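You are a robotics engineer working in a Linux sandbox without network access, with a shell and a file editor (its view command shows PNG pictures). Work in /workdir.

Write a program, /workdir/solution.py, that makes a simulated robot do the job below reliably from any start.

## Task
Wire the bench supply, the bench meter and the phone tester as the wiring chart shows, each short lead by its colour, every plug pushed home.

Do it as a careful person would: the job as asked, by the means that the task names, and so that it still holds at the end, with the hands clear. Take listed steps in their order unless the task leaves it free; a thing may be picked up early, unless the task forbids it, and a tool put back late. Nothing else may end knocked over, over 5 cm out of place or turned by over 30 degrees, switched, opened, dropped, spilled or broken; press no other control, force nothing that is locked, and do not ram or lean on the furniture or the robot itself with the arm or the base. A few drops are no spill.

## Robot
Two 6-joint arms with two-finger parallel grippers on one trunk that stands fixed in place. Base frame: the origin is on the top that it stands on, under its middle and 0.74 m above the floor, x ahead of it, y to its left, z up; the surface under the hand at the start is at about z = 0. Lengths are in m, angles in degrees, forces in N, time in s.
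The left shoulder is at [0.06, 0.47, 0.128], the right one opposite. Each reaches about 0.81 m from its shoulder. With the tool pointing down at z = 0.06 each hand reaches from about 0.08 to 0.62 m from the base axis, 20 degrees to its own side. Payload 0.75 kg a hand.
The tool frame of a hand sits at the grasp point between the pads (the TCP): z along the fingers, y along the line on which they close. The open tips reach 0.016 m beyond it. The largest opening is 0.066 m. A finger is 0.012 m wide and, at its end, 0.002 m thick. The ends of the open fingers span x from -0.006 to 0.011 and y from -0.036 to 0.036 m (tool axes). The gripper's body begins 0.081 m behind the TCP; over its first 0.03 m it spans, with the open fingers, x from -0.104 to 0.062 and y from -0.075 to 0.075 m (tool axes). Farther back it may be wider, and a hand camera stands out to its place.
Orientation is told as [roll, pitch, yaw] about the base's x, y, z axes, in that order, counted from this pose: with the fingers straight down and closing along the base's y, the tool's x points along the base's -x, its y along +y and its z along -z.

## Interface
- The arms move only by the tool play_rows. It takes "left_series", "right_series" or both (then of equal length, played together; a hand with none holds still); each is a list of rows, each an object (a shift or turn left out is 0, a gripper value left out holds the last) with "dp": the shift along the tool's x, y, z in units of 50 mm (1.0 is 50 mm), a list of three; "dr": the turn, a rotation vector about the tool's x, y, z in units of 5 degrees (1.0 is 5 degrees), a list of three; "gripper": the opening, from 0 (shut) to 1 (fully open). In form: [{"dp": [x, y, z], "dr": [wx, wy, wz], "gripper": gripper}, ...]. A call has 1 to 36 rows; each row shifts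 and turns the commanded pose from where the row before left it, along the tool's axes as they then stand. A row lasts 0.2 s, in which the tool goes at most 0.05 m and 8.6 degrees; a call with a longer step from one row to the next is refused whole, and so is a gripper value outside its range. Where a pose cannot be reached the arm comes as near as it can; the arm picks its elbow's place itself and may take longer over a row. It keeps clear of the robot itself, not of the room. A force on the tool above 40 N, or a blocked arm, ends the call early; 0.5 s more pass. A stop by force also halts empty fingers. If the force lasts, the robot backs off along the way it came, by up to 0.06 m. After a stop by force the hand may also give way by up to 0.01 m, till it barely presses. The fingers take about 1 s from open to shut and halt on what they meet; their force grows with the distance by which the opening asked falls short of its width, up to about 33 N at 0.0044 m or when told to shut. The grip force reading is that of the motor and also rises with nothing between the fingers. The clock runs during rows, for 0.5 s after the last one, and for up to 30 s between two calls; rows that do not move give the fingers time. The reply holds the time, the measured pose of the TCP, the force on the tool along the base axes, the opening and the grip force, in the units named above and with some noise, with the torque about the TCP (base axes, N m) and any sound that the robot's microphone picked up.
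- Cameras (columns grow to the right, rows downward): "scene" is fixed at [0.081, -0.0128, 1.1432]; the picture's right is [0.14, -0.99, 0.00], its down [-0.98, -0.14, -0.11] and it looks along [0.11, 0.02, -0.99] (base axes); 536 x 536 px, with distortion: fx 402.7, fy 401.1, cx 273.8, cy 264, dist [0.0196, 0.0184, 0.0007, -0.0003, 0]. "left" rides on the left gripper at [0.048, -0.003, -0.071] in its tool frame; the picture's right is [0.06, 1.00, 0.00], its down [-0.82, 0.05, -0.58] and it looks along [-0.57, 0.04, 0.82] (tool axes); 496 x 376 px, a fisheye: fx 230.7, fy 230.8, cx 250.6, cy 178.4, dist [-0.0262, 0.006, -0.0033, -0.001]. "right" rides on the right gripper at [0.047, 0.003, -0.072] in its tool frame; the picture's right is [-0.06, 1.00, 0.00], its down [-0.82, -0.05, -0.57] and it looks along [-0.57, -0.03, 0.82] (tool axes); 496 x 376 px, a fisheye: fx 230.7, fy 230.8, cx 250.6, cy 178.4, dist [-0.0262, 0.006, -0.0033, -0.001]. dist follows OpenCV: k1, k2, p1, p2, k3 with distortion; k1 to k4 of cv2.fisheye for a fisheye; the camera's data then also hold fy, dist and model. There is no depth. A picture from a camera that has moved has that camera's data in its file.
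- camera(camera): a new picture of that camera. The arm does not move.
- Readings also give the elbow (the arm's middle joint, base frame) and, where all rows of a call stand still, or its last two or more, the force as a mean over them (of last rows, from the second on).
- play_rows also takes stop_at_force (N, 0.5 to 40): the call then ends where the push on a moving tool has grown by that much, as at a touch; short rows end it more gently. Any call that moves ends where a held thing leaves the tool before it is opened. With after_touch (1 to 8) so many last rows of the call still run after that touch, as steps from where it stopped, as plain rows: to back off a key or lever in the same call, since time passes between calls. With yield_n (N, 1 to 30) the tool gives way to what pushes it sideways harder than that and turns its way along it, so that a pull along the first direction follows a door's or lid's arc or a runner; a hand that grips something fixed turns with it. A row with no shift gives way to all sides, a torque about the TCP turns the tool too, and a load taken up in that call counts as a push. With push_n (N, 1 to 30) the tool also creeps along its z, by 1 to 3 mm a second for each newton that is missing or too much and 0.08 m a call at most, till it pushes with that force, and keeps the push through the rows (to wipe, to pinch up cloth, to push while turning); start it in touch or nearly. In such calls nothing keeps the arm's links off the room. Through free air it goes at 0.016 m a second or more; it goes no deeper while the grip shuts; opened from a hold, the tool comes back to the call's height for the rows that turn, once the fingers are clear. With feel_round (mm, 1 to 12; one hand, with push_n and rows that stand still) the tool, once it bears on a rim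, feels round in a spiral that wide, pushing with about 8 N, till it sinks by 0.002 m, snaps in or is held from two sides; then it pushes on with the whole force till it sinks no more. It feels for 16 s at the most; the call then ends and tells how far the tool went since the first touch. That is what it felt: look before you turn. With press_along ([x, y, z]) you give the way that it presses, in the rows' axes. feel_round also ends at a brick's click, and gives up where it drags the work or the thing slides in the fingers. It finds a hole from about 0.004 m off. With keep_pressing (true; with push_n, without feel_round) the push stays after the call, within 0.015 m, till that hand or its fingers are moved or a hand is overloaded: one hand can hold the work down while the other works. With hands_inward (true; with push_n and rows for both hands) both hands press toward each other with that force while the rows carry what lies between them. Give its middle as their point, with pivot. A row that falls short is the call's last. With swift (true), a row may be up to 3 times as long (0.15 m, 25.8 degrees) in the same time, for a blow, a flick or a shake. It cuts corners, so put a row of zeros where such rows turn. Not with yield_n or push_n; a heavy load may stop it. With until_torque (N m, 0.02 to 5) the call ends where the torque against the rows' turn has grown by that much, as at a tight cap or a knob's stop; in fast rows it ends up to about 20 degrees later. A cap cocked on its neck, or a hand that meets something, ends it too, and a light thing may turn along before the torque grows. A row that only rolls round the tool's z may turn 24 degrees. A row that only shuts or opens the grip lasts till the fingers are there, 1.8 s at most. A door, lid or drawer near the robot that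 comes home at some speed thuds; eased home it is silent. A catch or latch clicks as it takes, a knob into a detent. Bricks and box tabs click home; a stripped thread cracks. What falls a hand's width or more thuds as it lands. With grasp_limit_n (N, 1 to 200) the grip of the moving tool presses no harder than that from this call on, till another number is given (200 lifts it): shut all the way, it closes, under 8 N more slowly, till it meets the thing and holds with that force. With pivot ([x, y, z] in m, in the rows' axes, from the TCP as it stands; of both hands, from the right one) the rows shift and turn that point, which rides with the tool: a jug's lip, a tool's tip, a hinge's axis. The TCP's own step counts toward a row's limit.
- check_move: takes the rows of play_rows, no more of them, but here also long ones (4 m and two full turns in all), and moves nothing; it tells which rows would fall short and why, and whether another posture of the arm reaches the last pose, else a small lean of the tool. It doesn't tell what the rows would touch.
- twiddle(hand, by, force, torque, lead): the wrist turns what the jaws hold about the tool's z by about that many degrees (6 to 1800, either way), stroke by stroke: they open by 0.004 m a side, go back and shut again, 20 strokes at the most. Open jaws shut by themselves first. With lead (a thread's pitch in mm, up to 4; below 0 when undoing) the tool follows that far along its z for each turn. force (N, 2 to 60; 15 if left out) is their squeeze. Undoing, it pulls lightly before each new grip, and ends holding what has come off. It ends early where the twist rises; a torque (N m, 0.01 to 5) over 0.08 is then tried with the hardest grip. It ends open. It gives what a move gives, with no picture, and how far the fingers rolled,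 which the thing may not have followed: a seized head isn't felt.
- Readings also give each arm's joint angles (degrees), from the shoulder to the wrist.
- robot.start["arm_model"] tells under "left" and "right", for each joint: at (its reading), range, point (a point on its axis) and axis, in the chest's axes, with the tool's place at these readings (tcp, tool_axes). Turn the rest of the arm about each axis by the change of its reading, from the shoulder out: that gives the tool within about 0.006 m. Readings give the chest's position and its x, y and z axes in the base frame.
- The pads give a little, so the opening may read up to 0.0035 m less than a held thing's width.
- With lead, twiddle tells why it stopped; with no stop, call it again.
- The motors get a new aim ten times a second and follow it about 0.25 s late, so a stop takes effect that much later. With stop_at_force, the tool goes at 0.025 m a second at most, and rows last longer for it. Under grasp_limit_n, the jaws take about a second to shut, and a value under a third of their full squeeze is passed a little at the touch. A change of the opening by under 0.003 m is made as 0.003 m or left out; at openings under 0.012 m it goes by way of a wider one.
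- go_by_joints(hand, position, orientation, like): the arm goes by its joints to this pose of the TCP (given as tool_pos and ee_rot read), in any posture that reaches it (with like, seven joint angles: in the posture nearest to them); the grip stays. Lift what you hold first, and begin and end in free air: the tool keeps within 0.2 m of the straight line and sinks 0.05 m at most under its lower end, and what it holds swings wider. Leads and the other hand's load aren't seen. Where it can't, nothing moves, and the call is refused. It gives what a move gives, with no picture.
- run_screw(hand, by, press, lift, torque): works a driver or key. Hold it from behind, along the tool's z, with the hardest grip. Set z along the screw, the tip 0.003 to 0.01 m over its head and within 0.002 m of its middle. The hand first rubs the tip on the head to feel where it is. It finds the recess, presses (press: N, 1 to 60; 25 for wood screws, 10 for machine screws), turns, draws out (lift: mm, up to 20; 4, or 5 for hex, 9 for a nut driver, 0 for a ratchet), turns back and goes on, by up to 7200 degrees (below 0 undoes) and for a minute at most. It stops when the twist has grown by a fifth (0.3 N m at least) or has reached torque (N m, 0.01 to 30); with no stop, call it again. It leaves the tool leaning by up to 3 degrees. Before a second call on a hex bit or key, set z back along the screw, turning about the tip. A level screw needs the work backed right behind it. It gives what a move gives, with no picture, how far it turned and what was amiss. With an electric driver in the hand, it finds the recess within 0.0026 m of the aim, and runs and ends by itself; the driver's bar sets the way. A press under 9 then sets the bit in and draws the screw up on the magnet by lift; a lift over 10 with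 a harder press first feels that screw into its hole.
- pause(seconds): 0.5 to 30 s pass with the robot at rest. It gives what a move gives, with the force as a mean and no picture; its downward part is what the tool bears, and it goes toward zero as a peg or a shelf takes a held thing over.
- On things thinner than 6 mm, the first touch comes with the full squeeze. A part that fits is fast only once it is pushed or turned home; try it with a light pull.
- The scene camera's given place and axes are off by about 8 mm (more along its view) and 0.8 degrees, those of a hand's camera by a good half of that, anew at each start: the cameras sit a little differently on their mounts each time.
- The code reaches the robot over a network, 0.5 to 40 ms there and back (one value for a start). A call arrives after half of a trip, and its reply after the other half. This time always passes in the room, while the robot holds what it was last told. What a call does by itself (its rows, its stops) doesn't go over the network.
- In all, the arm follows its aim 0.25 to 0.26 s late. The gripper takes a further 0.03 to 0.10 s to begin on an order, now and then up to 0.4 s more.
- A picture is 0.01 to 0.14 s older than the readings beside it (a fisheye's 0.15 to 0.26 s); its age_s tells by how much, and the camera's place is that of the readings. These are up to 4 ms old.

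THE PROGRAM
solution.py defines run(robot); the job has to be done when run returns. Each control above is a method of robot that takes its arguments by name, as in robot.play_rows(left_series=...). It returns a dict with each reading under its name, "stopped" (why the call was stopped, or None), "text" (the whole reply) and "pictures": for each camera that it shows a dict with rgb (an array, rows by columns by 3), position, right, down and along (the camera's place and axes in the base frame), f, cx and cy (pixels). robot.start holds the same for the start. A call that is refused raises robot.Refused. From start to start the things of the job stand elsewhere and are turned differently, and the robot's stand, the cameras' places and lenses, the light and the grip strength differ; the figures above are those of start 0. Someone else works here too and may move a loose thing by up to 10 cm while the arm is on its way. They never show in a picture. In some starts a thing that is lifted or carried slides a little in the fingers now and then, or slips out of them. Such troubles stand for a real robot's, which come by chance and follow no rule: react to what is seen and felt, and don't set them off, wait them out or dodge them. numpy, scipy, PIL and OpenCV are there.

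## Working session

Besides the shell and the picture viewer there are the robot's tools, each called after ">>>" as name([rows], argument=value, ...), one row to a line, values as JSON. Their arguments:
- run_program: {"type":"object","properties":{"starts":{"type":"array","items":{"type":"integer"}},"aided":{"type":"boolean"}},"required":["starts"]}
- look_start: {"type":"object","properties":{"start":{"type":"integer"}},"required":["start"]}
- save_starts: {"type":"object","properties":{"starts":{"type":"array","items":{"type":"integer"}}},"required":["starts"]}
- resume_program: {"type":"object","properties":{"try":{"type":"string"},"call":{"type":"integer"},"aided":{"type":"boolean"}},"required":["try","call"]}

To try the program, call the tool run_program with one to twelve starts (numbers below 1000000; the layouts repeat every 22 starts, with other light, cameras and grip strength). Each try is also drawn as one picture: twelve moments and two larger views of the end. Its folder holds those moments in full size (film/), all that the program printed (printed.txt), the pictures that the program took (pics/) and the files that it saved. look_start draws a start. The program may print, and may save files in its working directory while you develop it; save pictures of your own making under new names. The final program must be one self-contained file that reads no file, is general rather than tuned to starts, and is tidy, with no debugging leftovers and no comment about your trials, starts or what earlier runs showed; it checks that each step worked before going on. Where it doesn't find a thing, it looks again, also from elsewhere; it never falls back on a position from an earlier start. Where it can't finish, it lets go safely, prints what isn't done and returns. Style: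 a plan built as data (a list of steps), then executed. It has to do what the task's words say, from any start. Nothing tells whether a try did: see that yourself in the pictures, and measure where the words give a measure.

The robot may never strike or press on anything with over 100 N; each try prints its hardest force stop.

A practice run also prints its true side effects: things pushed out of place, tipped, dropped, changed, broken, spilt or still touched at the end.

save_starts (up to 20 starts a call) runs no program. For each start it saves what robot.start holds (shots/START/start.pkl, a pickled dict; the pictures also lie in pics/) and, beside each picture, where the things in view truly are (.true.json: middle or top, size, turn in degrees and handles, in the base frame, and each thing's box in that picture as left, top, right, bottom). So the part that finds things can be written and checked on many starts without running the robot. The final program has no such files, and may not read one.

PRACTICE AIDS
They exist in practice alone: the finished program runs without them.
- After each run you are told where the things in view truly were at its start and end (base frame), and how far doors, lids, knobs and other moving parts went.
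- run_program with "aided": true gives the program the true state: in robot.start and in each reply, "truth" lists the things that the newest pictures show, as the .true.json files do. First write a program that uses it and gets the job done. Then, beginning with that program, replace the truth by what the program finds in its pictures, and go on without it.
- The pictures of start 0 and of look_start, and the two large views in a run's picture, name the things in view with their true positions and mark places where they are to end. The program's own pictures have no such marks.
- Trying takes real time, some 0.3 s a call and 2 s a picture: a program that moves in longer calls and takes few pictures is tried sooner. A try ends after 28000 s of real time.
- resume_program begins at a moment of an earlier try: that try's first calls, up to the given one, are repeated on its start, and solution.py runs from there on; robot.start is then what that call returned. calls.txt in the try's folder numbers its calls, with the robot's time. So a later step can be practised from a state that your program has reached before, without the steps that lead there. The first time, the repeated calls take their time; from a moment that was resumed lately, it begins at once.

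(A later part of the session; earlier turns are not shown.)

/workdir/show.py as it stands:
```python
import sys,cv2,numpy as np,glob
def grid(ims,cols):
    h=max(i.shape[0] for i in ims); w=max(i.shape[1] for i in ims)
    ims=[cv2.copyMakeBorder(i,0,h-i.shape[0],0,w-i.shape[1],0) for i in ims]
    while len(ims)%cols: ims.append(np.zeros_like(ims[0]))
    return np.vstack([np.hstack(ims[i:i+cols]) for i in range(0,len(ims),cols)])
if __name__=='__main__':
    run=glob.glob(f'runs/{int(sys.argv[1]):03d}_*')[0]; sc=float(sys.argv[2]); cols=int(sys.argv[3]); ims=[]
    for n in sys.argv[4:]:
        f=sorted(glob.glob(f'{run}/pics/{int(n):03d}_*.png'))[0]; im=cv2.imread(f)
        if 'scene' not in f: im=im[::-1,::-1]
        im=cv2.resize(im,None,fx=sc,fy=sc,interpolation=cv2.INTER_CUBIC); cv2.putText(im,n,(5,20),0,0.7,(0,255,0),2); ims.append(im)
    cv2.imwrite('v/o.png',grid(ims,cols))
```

```bash
cd /workdir && cat src/c_plug.py
```

```text
# ---------------------------------------------------------------- plugs
# A plug's frame lies in the middle of its body's front: x along the pin, z up through a flat.

PIN, BODY, FLAT, WIRE = 16 * MM, 29 * MM, 5.5 * MM, 1.7 * MM


def turned_part(sides, *profile):
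    """Corners of a part with so many sides, from (x, half width across the flats) in mm."""
    rim = circle((np.arange(sides) + 0.5) * 2 * np.pi / sides) / np.cos(np.pi / sides)
    return np.vstack([(x * X + half * rim) * MM for x, half in profile])


# The eight-sided body, the sleeve behind it and the first stretch of wire.
PLUG_PARTS = [turned_part(8, (0, 5.5), (-26, 5.5), (-29.1, 4.5)), turned_part(16, (-29, 3.1), (-36.6, 2.9)),
              turned_part(8, (-37, 1.7), (-45, 1.7))]


def outline(view, plug):
    """Points of the plug (in its own frame) on its outline in this view, and the outward normals there."""
    parts = PLUG_PARTS
    pixels = [view.pixels(plug(part)).astype(np.float32) for part in parts]
    hulls = [cv2.convexHull(p, returnPoints=False)[:, 0] for p in pixels]
    points, normals = [], []
    for k in (0, 1):
        others = [pixels[i][hulls[i]] for i in range(3) if i != k]
        for a, b in zip(hulls[k], np.roll(hulls[k], -1)):
            edge = pixels[k][b] - pixels[k][a]
            count = int(np.linalg.norm(edge) / 2) + 1
            for share in (np.arange(count) + 0.5) / count:
                pixel = (pixels[k][a] + edge * share).tolist()
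                if all(cv2.pointPolygonTest(other, pixel, True) < -1.2 for other in others):
                    points.append(parts[k][a] + (parts[k][b] - parts[k][a]) * share)
                    normals.append(unit(np.array([edge[1], -edge[0]])))
    return np.reshape(points, (-1, 3)), np.reshape(normals, (-1, 2))


def find_edges(view, likeness, pixels, normals, reach):
    """Where along these normals the plug's colour ends, and how clearly (0 to 1)."""
    steps = np.arange(-reach - 3, reach + 3.1, 0.5)
    line = pixels[:, None] + normals[:, None] * steps[:, None]
    colours, like = sample(view.rgb, line, cv2.INTER_CUBIC), sample(likeness, line)
    slope = np.linalg.norm(ndimage.gaussian_filter1d(colours, 1.2, axis=1, order=1), axis=2)
    ending = like[:, :-10] * (1 - like[:, 10:])
    score = slope[:, 5:-5] * ending * np.exp(-0.5 * (steps[5:-5] / reach) ** 2)
    rows, k = np.arange(len(pixels))[:, None], score.argmax(1)[:, None]
    clear = ending[rows, k][:, 0]
    k = k + 3 + slope[rows, k + np.arange(3, 8)].argmax(1)[:, None]
    near = k + np.arange(-3, 4)
    weights = np.maximum(slope[rows, near] - 0.6 * slope[rows, k], 1e-9)
    return pixels + normals * ((steps[near] * weights).sum(1) / weights.sum(1))[:, None], clear


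def fit_plug(views, colour, plug, expected, spread, reaches=(5, 3, 2), behind=0.0):
    """Fit the plug's outline, from so far behind its front, in these views; gives its pose and the share that fits.

    `spread` tells how far it may lie from `expected`: shifts along and turns about that frame's axes.
    A seventh unknown is the number of pixels by which blur swells the outline.
    """
    likenesses = [view.likeness(colour) for view in views]
    way, spread, share = np.r_[Pose().way_to(expected.inverse() @ plug), 0], np.r_[spread, 0.15], 0.0
    for reach in reaches:
        edges = []
        for view, likeness in zip(views, likenesses):
            points, normals = outline(view, plug)
            points, normals = points[points[:, 0] <= -behind], normals[points[:, 0] <= -behind]
            if len(points) < 8:
                return plug, 0.0
            edges.append((view, points, normals, *find_edges(view, likeness, view.pixels(plug(points)), normals, reach)))
        clear = np.concatenate([edge[-1] for edge in edges]) > 0.3

        def gaps(way):
            pose = expected @ Pose().moved(way[:6])
            return way[6] + np.concatenate([((view.pixels(pose(points)) - found) * normals).sum(1)
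                                            for view, points, normals, found, _ in edges])

        for _ in range(4):
            gap = gaps(way)
            weight = clear / 0.8 / np.sqrt(1 + (gap / (0.25 * reach)) ** 2)
            slopes = np.stack([(gaps(way + 1e-5 * e) - gap) / 1e-5 for e in np.eye(7)], 1)
            system = np.vstack([slopes * weight[:, None], np.diag(1 / spread)])
            way = way - np.linalg.lstsq(system, np.r_[gap * weight, way / spread], rcond=None)[0]
        plug, share = expected @ Pose().moved(way[:6]), np.mean(clear & (np.abs(gaps(way)) < 0.9))
    fit_plug.swell = way[6]  # dbg
    return plug, share


def spread_of(x, y, z, roll, pitch, yaw):
    return np.array([x * MM, y * MM, z * MM, roll * DEG, pitch * DEG, yaw * DEG])


def find_plugs(view, colour, solids):
    """Plugs of this colour that lie on the bench in this view, best first; `solids` are passed over."""
    xs, ys = (view.tool.p[i] + np.arange(-1, 1, MM / half) * half
              for i, half in enumerate([0.06 + 0.6 * view.pose.p[2]] * 2))
    grid = np.stack(np.broadcast_arrays(xs[:, None], ys[None], FLAT), -1)
    free = ~ndimage.binary_dilation(view.blind() | view.covered(solids), iterations=2)
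    top = sample((view.likeness(colour) * free).astype(np.float32), view.pixels(grid))
    i, j = np.mgrid[-36:37, -36:37]
    best, yaws = np.zeros_like(top), np.zeros_like(top)
    for yaw in np.arange(-180, 180, 10) * DEG:
        ahead, aside = i * np.cos(yaw) + j * np.sin(yaw), np.abs(j * np.cos(yaw) - i * np.sin(yaw))
        zones = [(0.8, (np.abs(ahead) < 13.5) & (aside < 5)), (0.2, (np.abs(ahead + 25) < 9) & (aside < 2)),
                 (-0.6, (np.abs(ahead) < 18) & (np.abs(aside - 10) < 2)), (-0.3, (np.abs(ahead - 22) < 4) & (aside < 6))]
        score = cv2.filter2D(top, -1, sum(weight * zone / zone.sum() for weight, zone in zones).astype(np.float32))
        yaws[score > best] = yaw
        best = np.maximum(best, score)
    plugs = []
    for _ in range(5):
        i, j = np.unravel_index(best.argmax(), best.shape)
        if best[i, j] < 0.5:
            break
        fits = []
        for yaw in (yaws[i, j], yaws[i, j] + np.pi):
            guess = flat_pose(xs[i], ys[j], yaw, FLAT) @ Pose(p=BODY / 2 * X)
            fits.append(fit_plug([view], colour, guess, guess, spread_of(5, 5, 0.5, 1, 1, 10)))
        plug, share = fits[1] if fits[1][1] > fits[0][1] + 0.08 else fits[0]
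        if share > 0.5:
            plugs.append((share + best[i, j], plug))
        best[np.hypot(xs[:, None] - xs[i], ys[None] - ys[j]) < 14 * MM] = 0
    return [plug for _, plug in sorted(plugs, key=lambda entry: -entry[0])]


def plug_solids(plug):
    return [plug(part) for part in PLUG_PARTS]


def clutter(view, colours, solids=()):
    """From 0 to 1, how much each pixel outside these solids looks like a lead of these colours."""
    passed_over = ndimage.binary_dilation(view.blind() | view.covered(solids), iterations=3)
    return (np.max([view.likeness(colour) for colour in colours], 0) * ~passed_over).astype(np.float32)


def trace_wire(view, colour, plug):
    """Frames along the wire behind this plug, each with its x towards the plug."""
    like, frames = clutter(view, [colour]), []
    frame = flat_pose(*plug(-40 * MM * X)[:2], heading(plug), WIRE)
    stretch = -np.arange(1, 13)[:, None] * MM * X
    for _ in range(18):
        options = [frame @ flat_pose(0, 0, bend) for bend in np.arange(-30, 31, 3) * DEG]
        scores = sample(like, view.pixels([option(stretch) for option in options])).mean(1)
        if scores.max() < 0.3:
            break
        frame = options[ndimage.gaussian_filter1d(scores, 2).argmax()] @ Pose(p=-7 * MM * X)
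        frames.append(frame)
    return frames[1:]
```

```bash
cd /workdir && sed -n 1,330p src/d_job.py
```

```text
# ---------------------------------------------------------------- the hand

LEAN = 20 * DEG
GRIP_POINT = np.array([3, 0, 11]) * MM
LOWEST_TIP = np.array([8.5, 0, 15.5]) * MM


def lattice(xs, ys, zs):
    return np.array(list(itertools.product(xs, ys, zs)), float)


def hand_points(opening):
    """Points on the outside of fingers, camera and gripper body, in tool axes."""
    half = opening / 2 / MM
    cuts = np.array([(-81, -40, 40, 42), (-58, -30, 26, 32), (-44, -25, 26, 28), (-38, -23, 19, 27), (16, -3, 9, 2.5)])
    points = [lattice(np.linspace(-104, 62, 16), np.linspace(-75, 75, 15), [-81]),
              lattice([35, 55, 75], [-25, 0, 25], [-64, -85, -110])]
    for z in np.linspace(-81, 16, 18):
        front, rear, outer = (np.interp(z, cuts[:, 0], column) for column in cuts.T[1:])
        points.append(lattice(np.linspace(front, rear, 6), np.linspace(-1, 1, 5) * (half + outer), [z]))
    return np.vstack(points) * MM


def hand_over(point, yaw, height, lean=LEAN):
    """The tool's pose with the pads over this point and the fingertips at this height."""
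    R = hand_axes(yaw, lean)
    x, y, _ = point - R @ GRIP_POINT
    return Pose(R, (x, y, height - R[2] @ LOWEST_TIP))


def levelled(pose, z):
    return flat_pose(*pose.p[:2], heading(pose), z)


def between_pads(held):
    """A plug's pose in tool axes, squared and centred as the shut pads leave it."""
    return Pose(hand_axes(0, np.arctan2(held.R[2, 0], -held.R[0, 0])).T, held.p * [1, 0, 1])


def obstruction(masks, frame, opening):
    """How much stray lead all of these (view, mask) pairs show in the way of fingers that come down on this frame."""
    half = opening / 2 / MM + 2.5
    points = frame(lattice(np.arange(-7, 8, 2), np.arange(-half, half + 0.1), [2, 7, 12, 17, 22, 27]) * MM)
    return np.min([sample(mask, view.pixels(points[None])) for view, mask in masks], 0).sum()


# ---------------------------------------------------------------- the job

WIRING_CHART = {
    "red": [("meter", "A"), ("supply", "+")],
    "black": [("supply", "-"), ("tester", "-")],
    "blue": [("supply", "ID"), ("tester", "ID")],
    "yellow": [("meter", "COM"), ("tester", "+")],
}
COLOUR_AT = {socket: colour for colour, sockets in WIRING_CHART.items() for socket in sockets}
CARRY_HEIGHT = 55 * MM
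SAFE_HEIGHT = 135 * MM
HOME_GAP = 2 * MM


class Job:
    def __init__(self, robot):
        self.arm = Arm(robot, "right")
        self.eye = Eye(robot, self.arm)
        self.rest = Pose(hand_axes(), self.arm.read_pose.p)
        self.fronts = {}
        self.plugged = set()
        self.last_seen = {}
        self.held = None

    def socket_frame(self, socket):
        return self.fronts[socket[0]] @ Pose(p=socket_point(*socket))

    def solids(self):
        """The instruments and the plugs that sit in them."""
        cases = [front(CASE_CORNERS) for front in self.fronts.values()]
        return cases + [solid for socket in self.plugged for solid in plug_solids(self.socket_frame(socket))]

    # -------- getting about

    def clearance(self, pose, opening):
        """Least distance of the hand from the instruments and from the rest of the bench to their left."""
        points = hand_points(opening)
        points = pose(points if self.held is None else np.vstack([points, self.held(PIN * X)]))
        gaps = [np.abs(front.inverse()(points) - [CASE[0] / 2, 0, 0]) - [CASE[0] / 2, CASE[1] / 2, HEIGHTS[name]]
                for name, front in self.fronts.items()]
        if len(self.fronts) == len(SOCKETS):
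            border = np.mean([front.p[1] for front in self.fronts.values()]) + 0.33
            gaps.append(np.c_[border - points[:, 1], points[:, 2] - CASE[2]])
        return min((gap.max(1).min() for gap in gaps), default=np.inf)

    def feasible(self, pose, opening, margin=4 * MM):
        return self.clearance(pose, opening) > margin and self.arm.reaches(pose)

    def travel(self, goal, opening=None, speed=0.15):
        """Go to this pose: straight if that is clear, else over the instruments."""
        start = self.arm.pose
        widest, way = max(self.arm.width, opening or 0), start.way_to(goal)
        if all(self.clearance(start.moved(way * share), widest) > 8 * MM for share in np.linspace(0, 1, 25)):
            return self.arm.move(goal, opening=opening, speed=speed)
        over_start, over_goal = (pose.shifted(Z * max(0, SAFE_HEIGHT - pose.p[2])) for pose in (start, goal))
        self.arm.move(over_start, speed=0.08)
        self.arm.move(over_goal, opening=opening, speed=speed)
        self.arm.move(goal, speed=0.08)

    def look_from(self, poses, opening=FULL_OPENING):
        """A view from the first of these poses that the hand can take, or None."""
        for pose in poses:
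            if self.feasible(pose, opening):
                self.travel(pose, opening)
                self.arm.grip(opening)
                return self.eye.look()
        return None

    def look_down_on(self, x, y, height):
        """A view of the bench round this point, from as near to it as the arm gets."""
        back = unit(np.r_[self.arm.points[0][:2] - [x, y], 0])
        return self.look_from(Pose(hand_axes(), (x, y, height)).shifted(back * step) for step in np.arange(0, 0.2, 0.02))

    # -------- the instruments

    def sweep(self, names):
        """Look along the bench for these instruments; gives the views and the rings seen in them."""
        views, sightings, missing = [], [], set(names)
        for x, first in itertools.product((0.28, 0.21), (-0.31, -0.38, -0.45)):
            for y in np.arange(first, 0.05, 0.14):
                view = self.look_from([Pose(hand_axes(0, 10 * DEG), (x, y, 0.13))])
                if view is None:
                    continue
                views.append(view)
                for name, rough in reversed(find_instruments(view).items()):
                    others = [front for other, front in self.fronts.items() if other not in missing]
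                    if name in missing and all(np.linalg.norm(rough.p - other.p) > 0.08 for other in others):
                        if self.measure_front(view, name, rough, len(SOCKETS[name])):
                            missing.remove(name)
                            sightings += ring_sightings(view, {name: self.fronts[name]})
                if not missing:
                    return views, sightings
        raise Trouble("not found: " + ", ".join(sorted(missing)))

    def survey(self):
        """Find the three instruments, then view each from several sides to calibrate hand and camera."""
        self.fronts = {}
        self.arm.go_by_joints(self.rest.shifted(-0.05 * Z))
        views, sightings = self.sweep(SOCKETS)
        sides = [(0.08, 0.075, 0, 18, 0), (0.10, 0.11, -28, 5, 12), (0.09, 0.065, 28, 25, -12)]
        for number, name in enumerate(reversed(list(self.fronts))):
            for distance, height, yaw, lean, roll in sides:
                yaw *= (-1) ** number * DEG
                local = Pose(hand_axes(yaw, lean * DEG, roll * DEG), turn(Z * yaw) @ X * -distance + Z * height)
                view = self.look_from([self.fronts[name] @ local])
                if view is not None:
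                    views.append(view)
                    front = find_instruments(view).get(name, self.fronts[name])
                    if np.linalg.norm(front.p - self.fronts[name].p) < 0.06:
                        sightings += ring_sightings(view, {name: front})
            self.fronts, misfit = self.eye.calibrate(views, sightings, self.fronts)
        sightings = [sighting for view in views for sighting in ring_sightings(view, self.fronts)]
        self.fronts, misfit = self.eye.calibrate(views, sightings, self.fronts)
        dbg("survey", len(views), len(sightings), round(misfit, 2), (self.arm.offset / DEG).round(2), {n: (f.p.round(4), round(heading(f) / DEG, 1)) for n, f in self.fronts.items()})
        dbg_cal(self)
        if len(sightings) < 24 or misfit > 0.5:
            raise Trouble("the views of the sockets do not agree")

    def measure_front(self, view, name, rough, least=2):
        """Place an instrument by its socket rings in this view; tells whether enough of them were there."""
        seen = []
        for label in SOCKETS[name]:
            socket = rough @ Pose(p=socket_point(name, label))
            pixel = None if (name, label) in self.plugged else ring_pixel(view, socket)
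            if pixel is None:
                pixel = ring_pixel(view, socket, 0.35, plug_solids(socket))
            if pixel is not None:
                seen.append((SOCKETS[name][label][0], *view.on_plane(pixel, socket.p, Z)[:2]))
        if len(seen) < least:
            return False
        across, middle = np.polyfit(np.array(seen)[:, 0], np.array(seen)[:, 1:], 1)
        if abs(np.linalg.norm(across) - 1) > 0.12:
            return False
        self.fronts[name] = flat_pose(*middle, np.arctan2(-across[0], across[1]))
        return True

    def locate(self, name):
        """View an instrument's front and place it anew, since it stands loose; gives the view."""
        for shift, yaw, height in [(0, 0, 0.11), (0.012, -12, 0.10), (-0.012, 12, 0.12), (None, 0, 0.11)]:
            if shift is None:
                self.sweep([name])
            front = self.fronts[name]
            local = Pose(hand_axes(yaw * DEG, 24 * DEG), (-0.035, shift or 0, height))
            view = self.look_from((front @ local).shifted(Z * rise) for rise in (0, 0.02))
            if view is not None:
                rough = find_instruments(view).get(name, front)
                for guess in ([rough] if np.linalg.norm(rough.p - front.p) < 0.06 else []) + [front]:
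                    if self.measure_front(view, name, guess) and self.measure_front(view, name, self.fronts[name]):
                        dbg_front(self, name)
                        return view
        raise Trouble(f"the sockets of the {name} are not to be seen")

    def plug_in_socket(self, view, socket):
        """The pose of the plug that this view shows in this socket, or None."""
        frame = self.socket_frame(socket)
        fits = [fit_plug([view], COLOUR_AT[socket], frame @ Pose(p=-gap * MM * X), frame,
                         spread_of(10, 0.7, 0.15, 15, 1.5, 2)) for gap in (0, 5, 10)]
        plug, share = max(fits, key=lambda fit: fit[1])
        dbg("in socket", socket, round(share, 2), mmdeg(Pose().way_to(frame.inverse() @ plug)))
        if share < 0.55:
            self.plugged.discard(socket)
            return None
        self.plugged.add(socket)
        return plug

    # -------- finding and picking up a plug

    def lookouts(self):
        """Points of the bench before and beside the instruments from over which to look for leads."""
        x, y, _ = np.mean([front.p for front in self.fronts.values()], 0)
        return [(x + ahead, y + aside) for ahead in (-0.11, -0.2, -0.02) for aside in (0.18, 0.03, -0.12, -0.27)]

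    def find_leads(self):
        """Note where the leads lie."""
        found = {colour: [] for colour in WIRING_CHART}
        for x, y in self.lookouts():
            view = self.look_down_on(x, y, 0.17)
            for colour, places in found.items():
                for plug in find_plugs(view, colour, self.solids()) if view else []:
                    if all(np.linalg.norm(plug.p - place) > 0.04 for place in places):
                        places.append(plug.p)
            if all(len(places) >= 2 for places in found.values()):
                break
        dbg("leads", {c: np.round(p, 3)[..., :2].tolist() for c, p in found.items()})
        self.last_seen = {colour: places for colour, places in found.items() if places}

    def search(self, colour, side):
        """Yield the loose plugs of this colour, view by view, those on this side (1 is left) first."""
        spots = self.lookouts()
        if self.last_seen.get(colour):
            middle = np.mean(self.last_seen[colour], 0)[:2]
            spots = [middle] + sorted(spots, key=lambda spot: np.linalg.norm(spot - middle))
        for height, (x, y) in itertools.product((0.15, 0.12), spots):
            view = self.look_down_on(x, y, height)
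            plugs = find_plugs(view, colour, self.solids()) if view else []
            dbg("search", colour, [(p.p[:2].round(3).tolist(), round(heading(p) / DEG)) for p in plugs])
            yield from sorted(plugs[:2], key=lambda plug: -side * plug.p[1]) + plugs[2:]

    def examine(self, colour, rough):
        """View a plug closely from two sides; gives its pose and the views, or None if it is no plug."""
        middle, yaw = rough(-BODY / 2 * X), heading(rough)
        outward = np.arctan2(*(middle - self.arm.points[0])[1::-1])
        swing = 35 * DEG * np.sign(outward - yaw)
        first = self.look_from(hand_over(middle, angle, height) for height in (0.07, 0.105)
                               for angle in (yaw + swing, yaw - swing, outward))
        plugs = find_plugs(first, colour, self.solids()) if first else []
        plugs = [plug for plug in plugs if np.linalg.norm(plug(-BODY / 2 * X) - middle) < 0.03]
        if not plugs:
            return None
        plug = plugs[0]
        second = self.look_from((hand_over(plug(-BODY / 2 * X), heading(plug), height) for height in (0.038, 0.06)), 0.026)
        views = [first, second] if second else [first]
        plug, share = fit_plug(views, colour, plug, levelled(plug, FLAT), spread_of(5, 5, 2, 10, 5, 10), (8, 5, 3, 2))
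        dbg("examine", colour, len(views), round(share, 2), mmdeg(Pose().way_to(plug)), dbg_plug(self, colour, plug))
        return (plug, views) if share > 0.6 else None

    def choose_grip(self, colour, plug, views):
        """The hand pose and opening that take this plug with the least stray lead in the way, and how much."""
        others = [other for other in WIRING_CHART if other != colour]
        cases = self.solids()[:len(self.fronts)]
        masks = [(view, np.maximum(clutter(view, others, cases), clutter(view, [colour], cases + plug_solids(plug))))
                 for view in views]
        lean = LEAN + np.clip(np.arcsin(plug.R[2, 0]), -10 * DEG, 10 * DEG)
        options = [(np.inf, None, None)]
        for behind, (opening, aside) in itertools.product((14, 11.5, 17, 20), [(22, 0), (19, 2), (19, -2), (15.5, 0)]):
            point = plug(np.array([-behind, aside, 0]) * MM)
            pose = hand_over(point, heading(plug), max(1 * MM, point[2] - 5 * MM), lean)
            if self.feasible(pose, opening * MM, 2.5 * MM):
                stray = obstruction(masks, flat_pose(*point[:2], heading(plug)), opening * MM)
                options.append((stray + 0.3 * abs(behind - 14) + 0.2 * (22 - opening), pose, opening * MM))
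        dbg("grips", np.round([o[0] for o in options[1:]]))
        return min(options, key=lambda option: option[0])

    def grasp(self, pose, opening):
        """Come down to this pose from above and shut the fingers."""
        self.travel(pose.shifted(Z * 0.036), opening)
        self.arm.grip(opening)
        self.arm.move(pose.shifted(Z * 0.013), speed=0.04)
        self.arm.settle(pose.shifted(Z * 0.013), within=(1, 1, 2), tries=3)
        self.arm.move(pose, speed=0.03)
        self.arm.settle(pose, within=(1, 1, 0.6))
        dbg("grasp", mmdeg(pose.way_to(self.arm.pose)))
        self.arm.grip(0)

    def fetch(self, socket):
        """Pick up a loose plug for this socket, pulling it clear first where it cannot be gripped as it lies."""
        colour = COLOUR_AT[socket]
        ends = [self.socket_frame(end).p[1] for end in WIRING_CHART[colour]]
        side = np.sign(self.socket_frame(socket).p[1] - np.mean(ends))
        for pulls in range(4):
            found = next(filter(None, (self.examine(colour, rough) for rough in self.search(colour, side))), None)
            if found is None:
                raise Trouble(f"no loose {colour} plug is to be seen")
            plug, views = found
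            stray, pose, opening = self.choose_grip(colour, plug, views)
            if stray < 8 + 4 * pulls:
                break
            self.pull_clear(colour, plug)
        else:
            raise Trouble(f"the {colour} plug does not come clear")
        self.grasp(pose, opening)
        if not 9.3 * MM < self.arm.width < 11.5 * MM:
            raise Trouble(f"the fingers shut to {self.arm.width / MM:.1f} mm, which is not the plug alone")
        self.held = between_pads(self.arm.pose.inverse() @ plug)
        places = sorted(self.last_seen.get(colour, []), key=lambda place: np.linalg.norm(place - plug.p))
        self.last_seen[colour] = places[1:] or places
        # Drawn back a little, the pin comes out from under any lead that lies across it.
        raised = self.arm.pose.shifted(Z * 0.008)
        drawn = raised.shifted(Z * 0.004 - levelled(plug, 0).R[:, 0] * 0.028)
        way = [raised, drawn] if self.feasible(drawn, self.arm.width) else [raised]
        self.arm.move(*way, way[-1].shifted(Z * (CARRY_HEIGHT - way[-1](self.held.p)[2])), speed=0.05)
        self.view_held(colour)

    def view_held(self, colour):
        """Look at the plug in the fingers and note how it lies there; gives the view."""
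        view = self.eye.look()
        expected = view.tool @ self.held
        plug, share = fit_plug([view], colour, expected, expected, spread_of(1, 0.7, 0.25, 3, 1.5, 1))
        shifted = np.abs(Pose().way_to(expected.inverse() @ plug) / spread_of(1.8, 1.5, 1, 8, 3, 3)).max() > 1
        if share < 0.75 or shifted:
            pivot = Pose(p=self.held.inverse()(GRIP_POINT))
            guesses = [expected @ pivot @ Pose(turn(Y * pitch * DEG), X * slide * MM) @ pivot.inverse()
```

```bash
cd /workdir && sed -n 330,800p src/d_job.py; cat src/dev.py; cat lib.py
```

```text
            guesses = [expected @ pivot @ Pose(turn(Y * pitch * DEG), X * slide * MM) @ pivot.inverse()
                       for pitch in (0, -12, 12) for slide in (0, -5, 5)]
            fits = [fit_plug([view], colour, guess, expected, spread_of(4, 0.7, 1.5, 3, 10, 1), (8, 5, 3, 2))
                    for guess in guesses]
            plug, share = max(fits + [(plug, share + 0.04)], key=lambda fit: fit[1])
        dbg("held", round(share, 2), shifted, mmdeg(Pose().way_to(expected.inverse() @ plug)), dbg_plug(self, colour, plug))
        if share < 0.55:
            raise Trouble(f"the {colour} plug is not seen in the fingers")
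        self.held = view.tool.inverse() @ plug
        if abs(self.held.inverse()(GRIP_POINT)[2]) > 4.5 * MM or abs(np.arcsin(self.held.R[2, 0]) - LEAN) > 14 * DEG:
            raise Trouble(f"the {colour} plug has slid in the fingers")
        return view

    def pull_clear(self, colour, plug):
        """Take the lead by its wire and lay its plug on a free spot."""
        view = self.look_down_on(*plug(-0.05 * X)[:2], 0.13)
        others = [other for other in WIRING_CHART if other != colour]
        wire = trace_wire(view, colour, plug) if view else []
        masks = [(view, clutter(view, others, self.solids()[:len(self.fronts)]))] if view else []
        opening, grips = 14 * MM, []
        for (number, frame), flip in itertools.product(enumerate(wire), (0, np.pi)):
            pose = hand_over(frame.p, heading(frame) + flip, 0, 6 * DEG)
            if self.feasible(pose, opening):
                grips.append((obstruction(masks, levelled(frame, 0), opening) + number + flip, pose, frame))
        dbg("pull", len(wire), np.round([g[0] for g in grips]))
        if not grips:
            raise Trouble(f"the {colour} lead cannot be gripped where it lies")
        _, pose, frame = min(grips, key=lambda grip: grip[0])
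        goal = self.free_spot(colour, plug, pose, masks)
        self.grasp(pose, opening)
        dbg("wire width", self.arm.width, mmdeg(pose.way_to(goal)))
        if not 1 * MM < self.arm.width < 4.5 * MM:
            raise Trouble(f"the fingers did not get the {colour} wire alone")
        drawn = pose.shifted(Z * 0.012 - frame.R[:, 0] * 0.04)
        way = [pose.shifted(Z * 0.008)] + [drawn] * self.feasible(drawn, opening)
        self.arm.move(*way, way[-1].shifted(Z * 0.035), speed=0.05)
        self.travel(goal.shifted(Z * 0.045), speed=0.06)
        self.arm.move(goal.shifted(Z * 0.004), speed=0.05)
        self.let_go()
        self.last_seen[colour] = [(goal @ pose.inverse())(plug.p)]

    def free_spot(self, colour, plug, pose, masks):
        """Where to take the hand from this pose so that the plug comes to lie clear before the instruments."""
        row = np.array([front.p for front in self.fronts.values()])
        anchors = [self.socket_frame(end).p for end in WIRING_CHART[colour] if end in self.plugged]
        middle, options = levelled(plug @ Pose(p=-BODY / 2 * X), 0), []
        view, mask = masks[0]
        masks = [(view, np.maximum(mask, 0.1 * view.blind()).astype(np.float32))]
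        yaw = heading(plug) - np.clip(heading(plug), -80 * DEG, 80 * DEG)
        for x in row[:, 0].min() - np.arange(0.08, 0.21, 0.015):
            for y in np.arange(row[:, 1].min() - 0.15, row[:, 1].max() + 0.08, 0.012):
                spot = flat_pose(x, y, yaw)
                distance = np.linalg.norm(spot.p - middle.p)
                if 0.02 < distance < 0.2 and all(np.linalg.norm(spot.p - anchor) < 0.32 for anchor in anchors):
                    stray = sum(obstruction(masks, spot @ Pose(p=X * along), 0.04) for along in (-0.015, 0, 0.015))
                    options.append((stray + 400 * distance, spot @ middle.inverse() @ pose))
        for _, goal in sorted(options, key=lambda option: option[0]):
            if self.feasible(goal, 0.022):
                return goal
        raise Trouble(f"there is no free spot for the {colour} plug")

    # -------- plugging in

    def pin_at(self, frame, depth):
        """The tool's pose that has the held plug in line with this socket frame, its pin so deep inside."""
        return frame @ Pose(p=(depth - PIN) * X) @ self.held.inverse()

    def pin_tip(self, frame):
        return (frame.inverse() @ self.arm.pose @ self.held)(PIN * X)

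    def sight(self, socket, frame):
        """With the plug before a socket, see both; gives the socket's frame."""
        view = self.view_held(COLOUR_AT[socket])
        pixel = ring_pixel(view, frame, 0.4, plug_solids(view.tool @ self.held))
        if pixel is None:
            raise Trouble("the socket is not where it was")
        point = view.on_plane(pixel, frame.p, Z)
        dbg("ring", (frame.inverse()(point) / MM).round(1))
        return Pose(frame.R, point)

    def enter(self, socket):
        """Bring the held plug to this socket and set its pin into the hole."""
        frame = self.socket_frame(socket)
        self.travel(self.pin_at(frame, -0.03).shifted(Z * (CARRY_HEIGHT - SOCKET_HEIGHT)), speed=0.08)
        self.arm.move(self.pin_at(frame, -0.018), speed=0.05)
        for aside, up in [(0, 0), (0, 0.8), (0, -0.8), (0.9, 0), (-0.9, 0), (0, 1.7), (0, -1.7), (0, 2.6), (0, -2.6)]:
            frame = self.sight(socket, frame)
            aim, tip = frame @ Pose(p=(0, aside * MM, up * MM)), self.held(PIN * X)
            if self.clearance(self.pin_at(aim, -1 * MM), self.arm.width) < 0 or not self.fits(frame):
                raise Trouble("the plug lies badly in the fingers")
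            self.arm.move(self.pin_at(aim, -2.5 * MM), speed=0.025)
            for _ in range(2):
                self.arm.settle(self.pin_at(aim, -1.5 * MM), tip, (0.9, 0.35, 0.35), 8)
                dbg("settled", (self.pin_tip(frame) / MM).round(1))
                self.arm.settle(self.pin_at(aim, 2 * MM), tip, (1.0, 0.4, 0.4), 3)
                dbg("touch", (self.pin_tip(frame) / MM).round(1))
                for force in (3, 6):
                    self.arm.press(self.arm.pose, tip, frame.R[:, 0] * force)
                    dbg("try", force, (self.pin_tip(frame) / MM).round(1))
                    if self.pin_tip(frame)[0] > 2.6 * MM:
                        return
            self.arm.move(self.pin_at(frame, -0.014), speed=0.04)
        raise Trouble("the pin does not find the hole")

    def fits(self, frame):
        """Whether the fingers stay off the instrument's front when the held plug is home."""
        points = (frame.inverse() @ self.pin_at(frame, PIN))(hand_points(self.arm.width))
        return points[points[:, 2] < CASE[2] - SOCKET_HEIGHT, 0].max() < -1 * MM

    def push_home(self, socket):
        """Push straight, ever harder and at last with a wiggle, till the plug snaps in; the case may slide to its rail."""
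        line = levelled(self.arm.pose @ self.held, self.arm.pose(self.held(PIN * X))[2])
        force, stalls = 5.0, 0
        self.plugged.add(socket)
        for _ in range(70):
            before = self.arm.pose(self.held.p)
            wiggle = min(1.5 + 0.5 * stalls, 5) * DEG if force > 13 and stalls else 0
            self.arm.press(line @ self.held.inverse(), self.held(PIN / 2 * X), line.R[:, 0] * force, wiggle)
            plug = self.arm.pose @ self.held
            way = Pose().way_to(line.inverse() @ plug)
            dbg("push", round(force, 1), round(wiggle / DEG, 1), mmdeg(Pose().way_to(self.socket_frame(socket).inverse() @ plug)), (self.arm.force @ line.R).round(), self.arm.heard)
            line = line @ flat_pose(way[0], 0.4 * way[1], 0.7 * way[5])
            advance = (plug.p - before) @ line.R[:, 0]
            stalls = stalls + 1 if advance < 0.5 * MM and force > 11 else 0
            if "snap" in self.arm.heard or stalls > 11:
                break
            if np.linalg.norm(self.arm.force) < 33:
                force = np.clip(force + np.clip(2 - advance / MM, -1.5, 2), 4, 26)
        self.arm.press(line @ self.held.inverse(), self.held.p, line.R[:, 0] * force)
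        plug = self.arm.pose @ self.held
        self.fronts[socket[0]] = levelled(plug, SOCKET_HEIGHT) @ Pose(p=-socket_point(*socket))
        self.let_go()

    def regrip(self, plug):
        """Take hold of a plug that sits partly in its socket."""
        point = plug(-15 * MM * X)
        self.grasp(hand_over(point, heading(plug), point[2] - 5.5 * MM), 20 * MM)
        if not 9.3 * MM < self.arm.width < 11.5 * MM:
            raise Trouble("the fingers missed the plug in the socket")
        self.held = between_pads(self.arm.pose.inverse() @ plug)

    def let_go(self):
        """Stop pressing, open the fingers a little and lift them clear."""
        self.arm.press(self.arm.pose, GRIP_POINT, np.zeros(3))
        self.arm.grip(max(self.arm.width, 20 * MM))
        self.held = None
        pose = self.arm.pose
        self.arm.move(pose.shifted(Z * max(0.005, 0.085 - pose.p[2]) + pose.R[:, 0] * [0.006, 0.006, 0]), speed=0.05)

    def recover(self):
        """Lay down what is held, unless it sits in a socket, and free the hand."""
        if self.held is not None:
            tips = [self.pin_tip(self.socket_frame(socket)) for socket in self.plugged]
            if not any(tip[0] > 6 * MM and abs(tip[1]) < 0.03 and abs(tip[2]) < 5 * MM for tip in tips):
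                self.lay_down()
        self.let_go()

    def lay_down(self):
        pose = self.arm.pose
        nearest = min(front.p[0] for front in self.fronts.values())
        pose = pose.shifted(X * min(0, nearest - 0.1 - pose.p[0]))
        lowest = pose(np.vstack([self.held(PLUG_PARTS[0]), self.held(PIN * X), LOWEST_TIP]))[:, 2].min()
        self.arm.move(pose, pose.shifted(Z * (2.5 * MM - lowest)), speed=0.05)

    def connect(self, socket):
        """See to it that a plug of the right colour sits home in this socket."""
        for _ in range(4):
            plug = self.plug_in_socket(self.locate(socket[0]), socket)
            if plug is None:
                self.fetch(socket)
                self.enter(socket)
            elif self.socket_frame(socket).inverse()(plug.p)[0] < -HOME_GAP:
                self.regrip(plug)
            else:
                return
            self.push_home(socket)
        raise Trouble("the plug does not go home")

    def withdraw(self):
        self.travel(self.rest, FULL_OPENING)


# ---------------------------------------------------------------- the plan

Step = collections.namedtuple("Step", "title action arguments tries")


def wiring_plan(job):
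    """Each lead is plugged in, first at the end towards which it has to travel; then every plug is checked."""
    sockets = []
    for colour, ends in WIRING_CHART.items():
        lies_at = np.mean([place[1] for place in job.last_seen.get(colour, [job.rest.p])])
        sockets += sorted(ends, key=lambda end: -abs(job.socket_frame(end).p[1] - lies_at))
    return [Step(f"{COLOUR_AT[socket]} plug home in {' '.join(socket)}", job.connect, (socket,), tries)
            for order, tries in ((sockets, 5), (sorted(sockets), 3)) for socket in order]


def execute(job, plan, faults):
    """Do the steps in turn; gives the titles of those that failed in the end, with the reasons."""
    failed = {}
    for step in plan:
        for _ in range(step.tries):
            try:
                dbg("==", step.title)
                step.action(*step.arguments)
                failed.pop(step.title, None)
                break
            except faults as trouble:
                dbg("TROUBLE", trouble)
                failed[step.title] = trouble
                for way_out in (job.recover, job.let_go):
                    with contextlib.suppress(*faults):
                        way_out()
                        break
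    return failed


def run(robot):
    job, faults = Job(robot), (Trouble, robot.Refused)
    failed = execute(job, [Step("finding the instruments, and so all wiring", job.survey, (), 3)], faults)
    if not failed:
        execute(job, [Step("finding the leads", job.find_leads, (), 2)], faults)
        failed = execute(job, wiring_plan(job), faults)
    failed.update(execute(job, [Step("hand clear", job.withdraw, (), 3)], faults))
    for title, trouble in failed.items():
        print(f"Not done: {title} ({trouble}).")
    if not failed:
        print("All four leads are wired as the chart shows, with every plug home.")

# ---- dev
import pickle, time, traceback
np.set_printoptions(suppress=True,linewidth=200)
LOG=[]
class Rec:
    def __init__(s,robot): s._r=robot; s.start=robot.start; s.Refused=robot.Refused; LOG.append(dict(name='start',r=robot.start)); s.truth=robot.start.get('truth')
    def __getattr__(s,n):
        def f(**k):
            if len(LOG)>MAXCALLS: raise RuntimeError('too many calls')
            r=getattr(s._r,n)(**k); LOG.append(dict(name=n,k=k,r=r))
            if n=='camera': s.truth=r.get('truth')
            if r.get('heard') not in (None,'snap'): dbg('HEARD',r['heard'])
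            return r
        return f
MAXCALLS=1500
def tag(**k): LOG[-1].update(k)
def save(): pickle.dump(LOG,open('log.pkl','wb'))
_OUT=[]
def dbg(*a):
    if not _OUT: _OUT.append(open('out.txt','w'))
    print(len(LOG)-1,' '.join(' '.join(str(x) for x in a).replace('np.float64','').replace('array','').split()).replace('[ ','[').replace(' ]',']'),file=_OUT[0],flush=True)
def dbg_cal(j): tag(cal=(j.arm.offset,j.eye.given_mount.way_to(j.eye.mount),{n:(*f.p[:2],heading(f)) for n,f in j.fronts.items()}),plugged=set(j.plugged))
def mmdeg(w): return (w/np.repeat([MM,DEG],3)).round(1)
def dbg_front(j,name):
    f=j.fronts[name]; dbg_cal(j); t=[u for u in j.arm.robot.truth or [] if name in u['name']]
    dbg('front',name,(f(X*.0553)[:2]/MM).round(1),round(heading(f)/DEG,1),*([('true',t[0]['centre'][:2],t[0]['yaw']+90)] if t else []))
def dbg_plug(j,c,p):
    tag(plug=(c,p.R,p.p)); m=p(-.0105*X); t=[u for u in j.arm.robot.truth or [] if u['name']==c+' test plug']
    if not t: return ''
    u=min(t,key=lambda u:np.linalg.norm(m-u['centre'])); return 'err',((m-u['centre'])/MM).round(1),round(heading(p)/DEG-u['yaw']-90),round(np.arcsin(p.R[2,0])/DEG+90-u.get('tilt',90))
_run=run
def run(robot):
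    t=time.time()
    try: _run(Rec(robot))
    except Exception: dbg(traceback.format_exc())
    dbg('END real s',round(time.time()-t),'cpu',round(time.process_time())); save()
import glob,pickle,time,sys
for _f in sorted(glob.glob('/workdir/src/[a-z]_*.py')): exec(compile(open(_f).read(),_f,'exec'))
np.set_printoptions(suppress=True,linewidth=200)
from show import grid
def loadlog(n,s=None): return pickle.load(open(glob.glob(f'/workdir/runs/{n:03d}_start{"*" if s is None else s}/log.pkl')[0],'rb'))
def setup(L,start=None):
    class R: pass
    R.start=start or L[0]['r']
    arm=Arm(R,'right'); eye=Eye(R,arm); V={}
    for i,l in enumerate(L):
        if 'clock' in l['r']: arm.take(l['r'])
        elif 'right' in l['r'].get('pictures',{}): V[i]=eye.place(View(l['r']['pictures']['right'],arm.q,arm.width)); V[i].truth=l['r'].get('truth'); V[i].l=l
    return arm,eye,V
def usecal(st,arm,eye,V):
    o,m,F=pickle.load(open('/workdir/cal.pkl','rb'))[st]; arm.offset=o; eye.mount=eye.given_mount.moved(m)
    for v in V.values(): eye.place(v)
    return {n:flat_pose(*f) for n,f in F.items()}
def crop(v,c,r,z,pts=(),label='',gamma=1,ry=None):
    ry=ry or r; c=np.round(c).astype(int); im=cv2.copyMakeBorder((255*(v.rgb/255)**gamma).astype(np.uint8),200,200,200,200,0)[c[1]+200-ry:c[1]+200+ry,c[0]+200-r:c[0]+200+r,::-1]
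    im=cv2.resize(im,None,fx=z,fy=z,interpolation=cv2.INTER_CUBIC)
    for P,col in zip(pts,[(0,255,0),(255,0,255),(0,255,255),(255,255,0)]):
        for p in np.reshape(P,(-1,2)): cv2.circle(im,tuple((((p-c+[r,ry]+.5)*z-.5)*16).astype(int)),16,col,-1,cv2.LINE_AA,4)
    im=im[::-1,::-1].copy(); cv2.putText(im,str(label),(3,14),0,0.45,(0,255,0),1); return im
def replay(n,st=None):
    L=loadlog(n,st); arm,eye,V=setup(L); o,m,_=next(l['cal'] for l in L if 'cal' in l); arm.offset=o; eye.mount=eye.given_mount.moved(m); F={}; P=set()
    for i,l in enumerate(L):
        if 'cal' in l: F={k:flat_pose(*f) for k,f in l['cal'][2].items()}; P=l['plugged']
        if i in V:
            v=eye.place(V[i]); v.fronts=F; v.plugged=P
            if 'plug' in l: v.colour=l['plug'][0]; v.plug=Pose(*l['plug'][1:])
    lines=[l.strip() for l in open(glob.glob(f'/workdir/runs/{n:03d}_start{"*" if st is None else st}/out.txt')[0])]
    return L,V,[(int(l.split()[0]),l) for l in lines if l[:1].isdigit()]
def mmdeg(w): return (w/np.repeat([MM,DEG],3)).round(1)
def whole(v,label='',z=1,pts=(),gamma=.8): return crop(v,(248,188),248,z,pts,label,gamma,188)
```

```bash
cd /workdir; cat show.py; ls runs | tail; nproc; free -g
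```

```text
import sys,cv2,numpy as np,glob
def grid(ims,cols):
    h=max(i.shape[0] for i in ims); w=max(i.shape[1] for i in ims)
    ims=[cv2.copyMakeBorder(i,0,h-i.shape[0],0,w-i.shape[1],0) for i in ims]
    while len(ims)%cols: ims.append(np.zeros_like(ims[0]))
    return np.vstack([np.hstack(ims[i:i+cols]) for i in range(0,len(ims),cols)])
if __name__=='__main__':
    run=glob.glob(f'runs/{int(sys.argv[1]):03d}_*')[0]; sc=float(sys.argv[2]); cols=int(sys.argv[3]); ims=[]
    for n in sys.argv[4:]:
        f=sorted(glob.glob(f'{run}/pics/{int(n):03d}_*.png'))[0]; im=cv2.imread(f)
        if 'scene' not in f: im=im[::-1,::-1]
        im=cv2.resize(im,None,fx=sc,fy=sc,interpolation=cv2.INTER_CUBIC); cv2.putText(im,n,(5,20),0,0.7,(0,255,0),2); ims.append(im)
    cv2.imwrite('v/o.png',grid(ims,cols))
005_start1
005_start7
006_start7
008_start7
009_start7
010_start1
010_start2
010_start7
011_start0
011_start2
2
               total        used        free      shared  buff/cache   available
Mem:               3           0           3           0           0           3
Swap:              0           0           0
```

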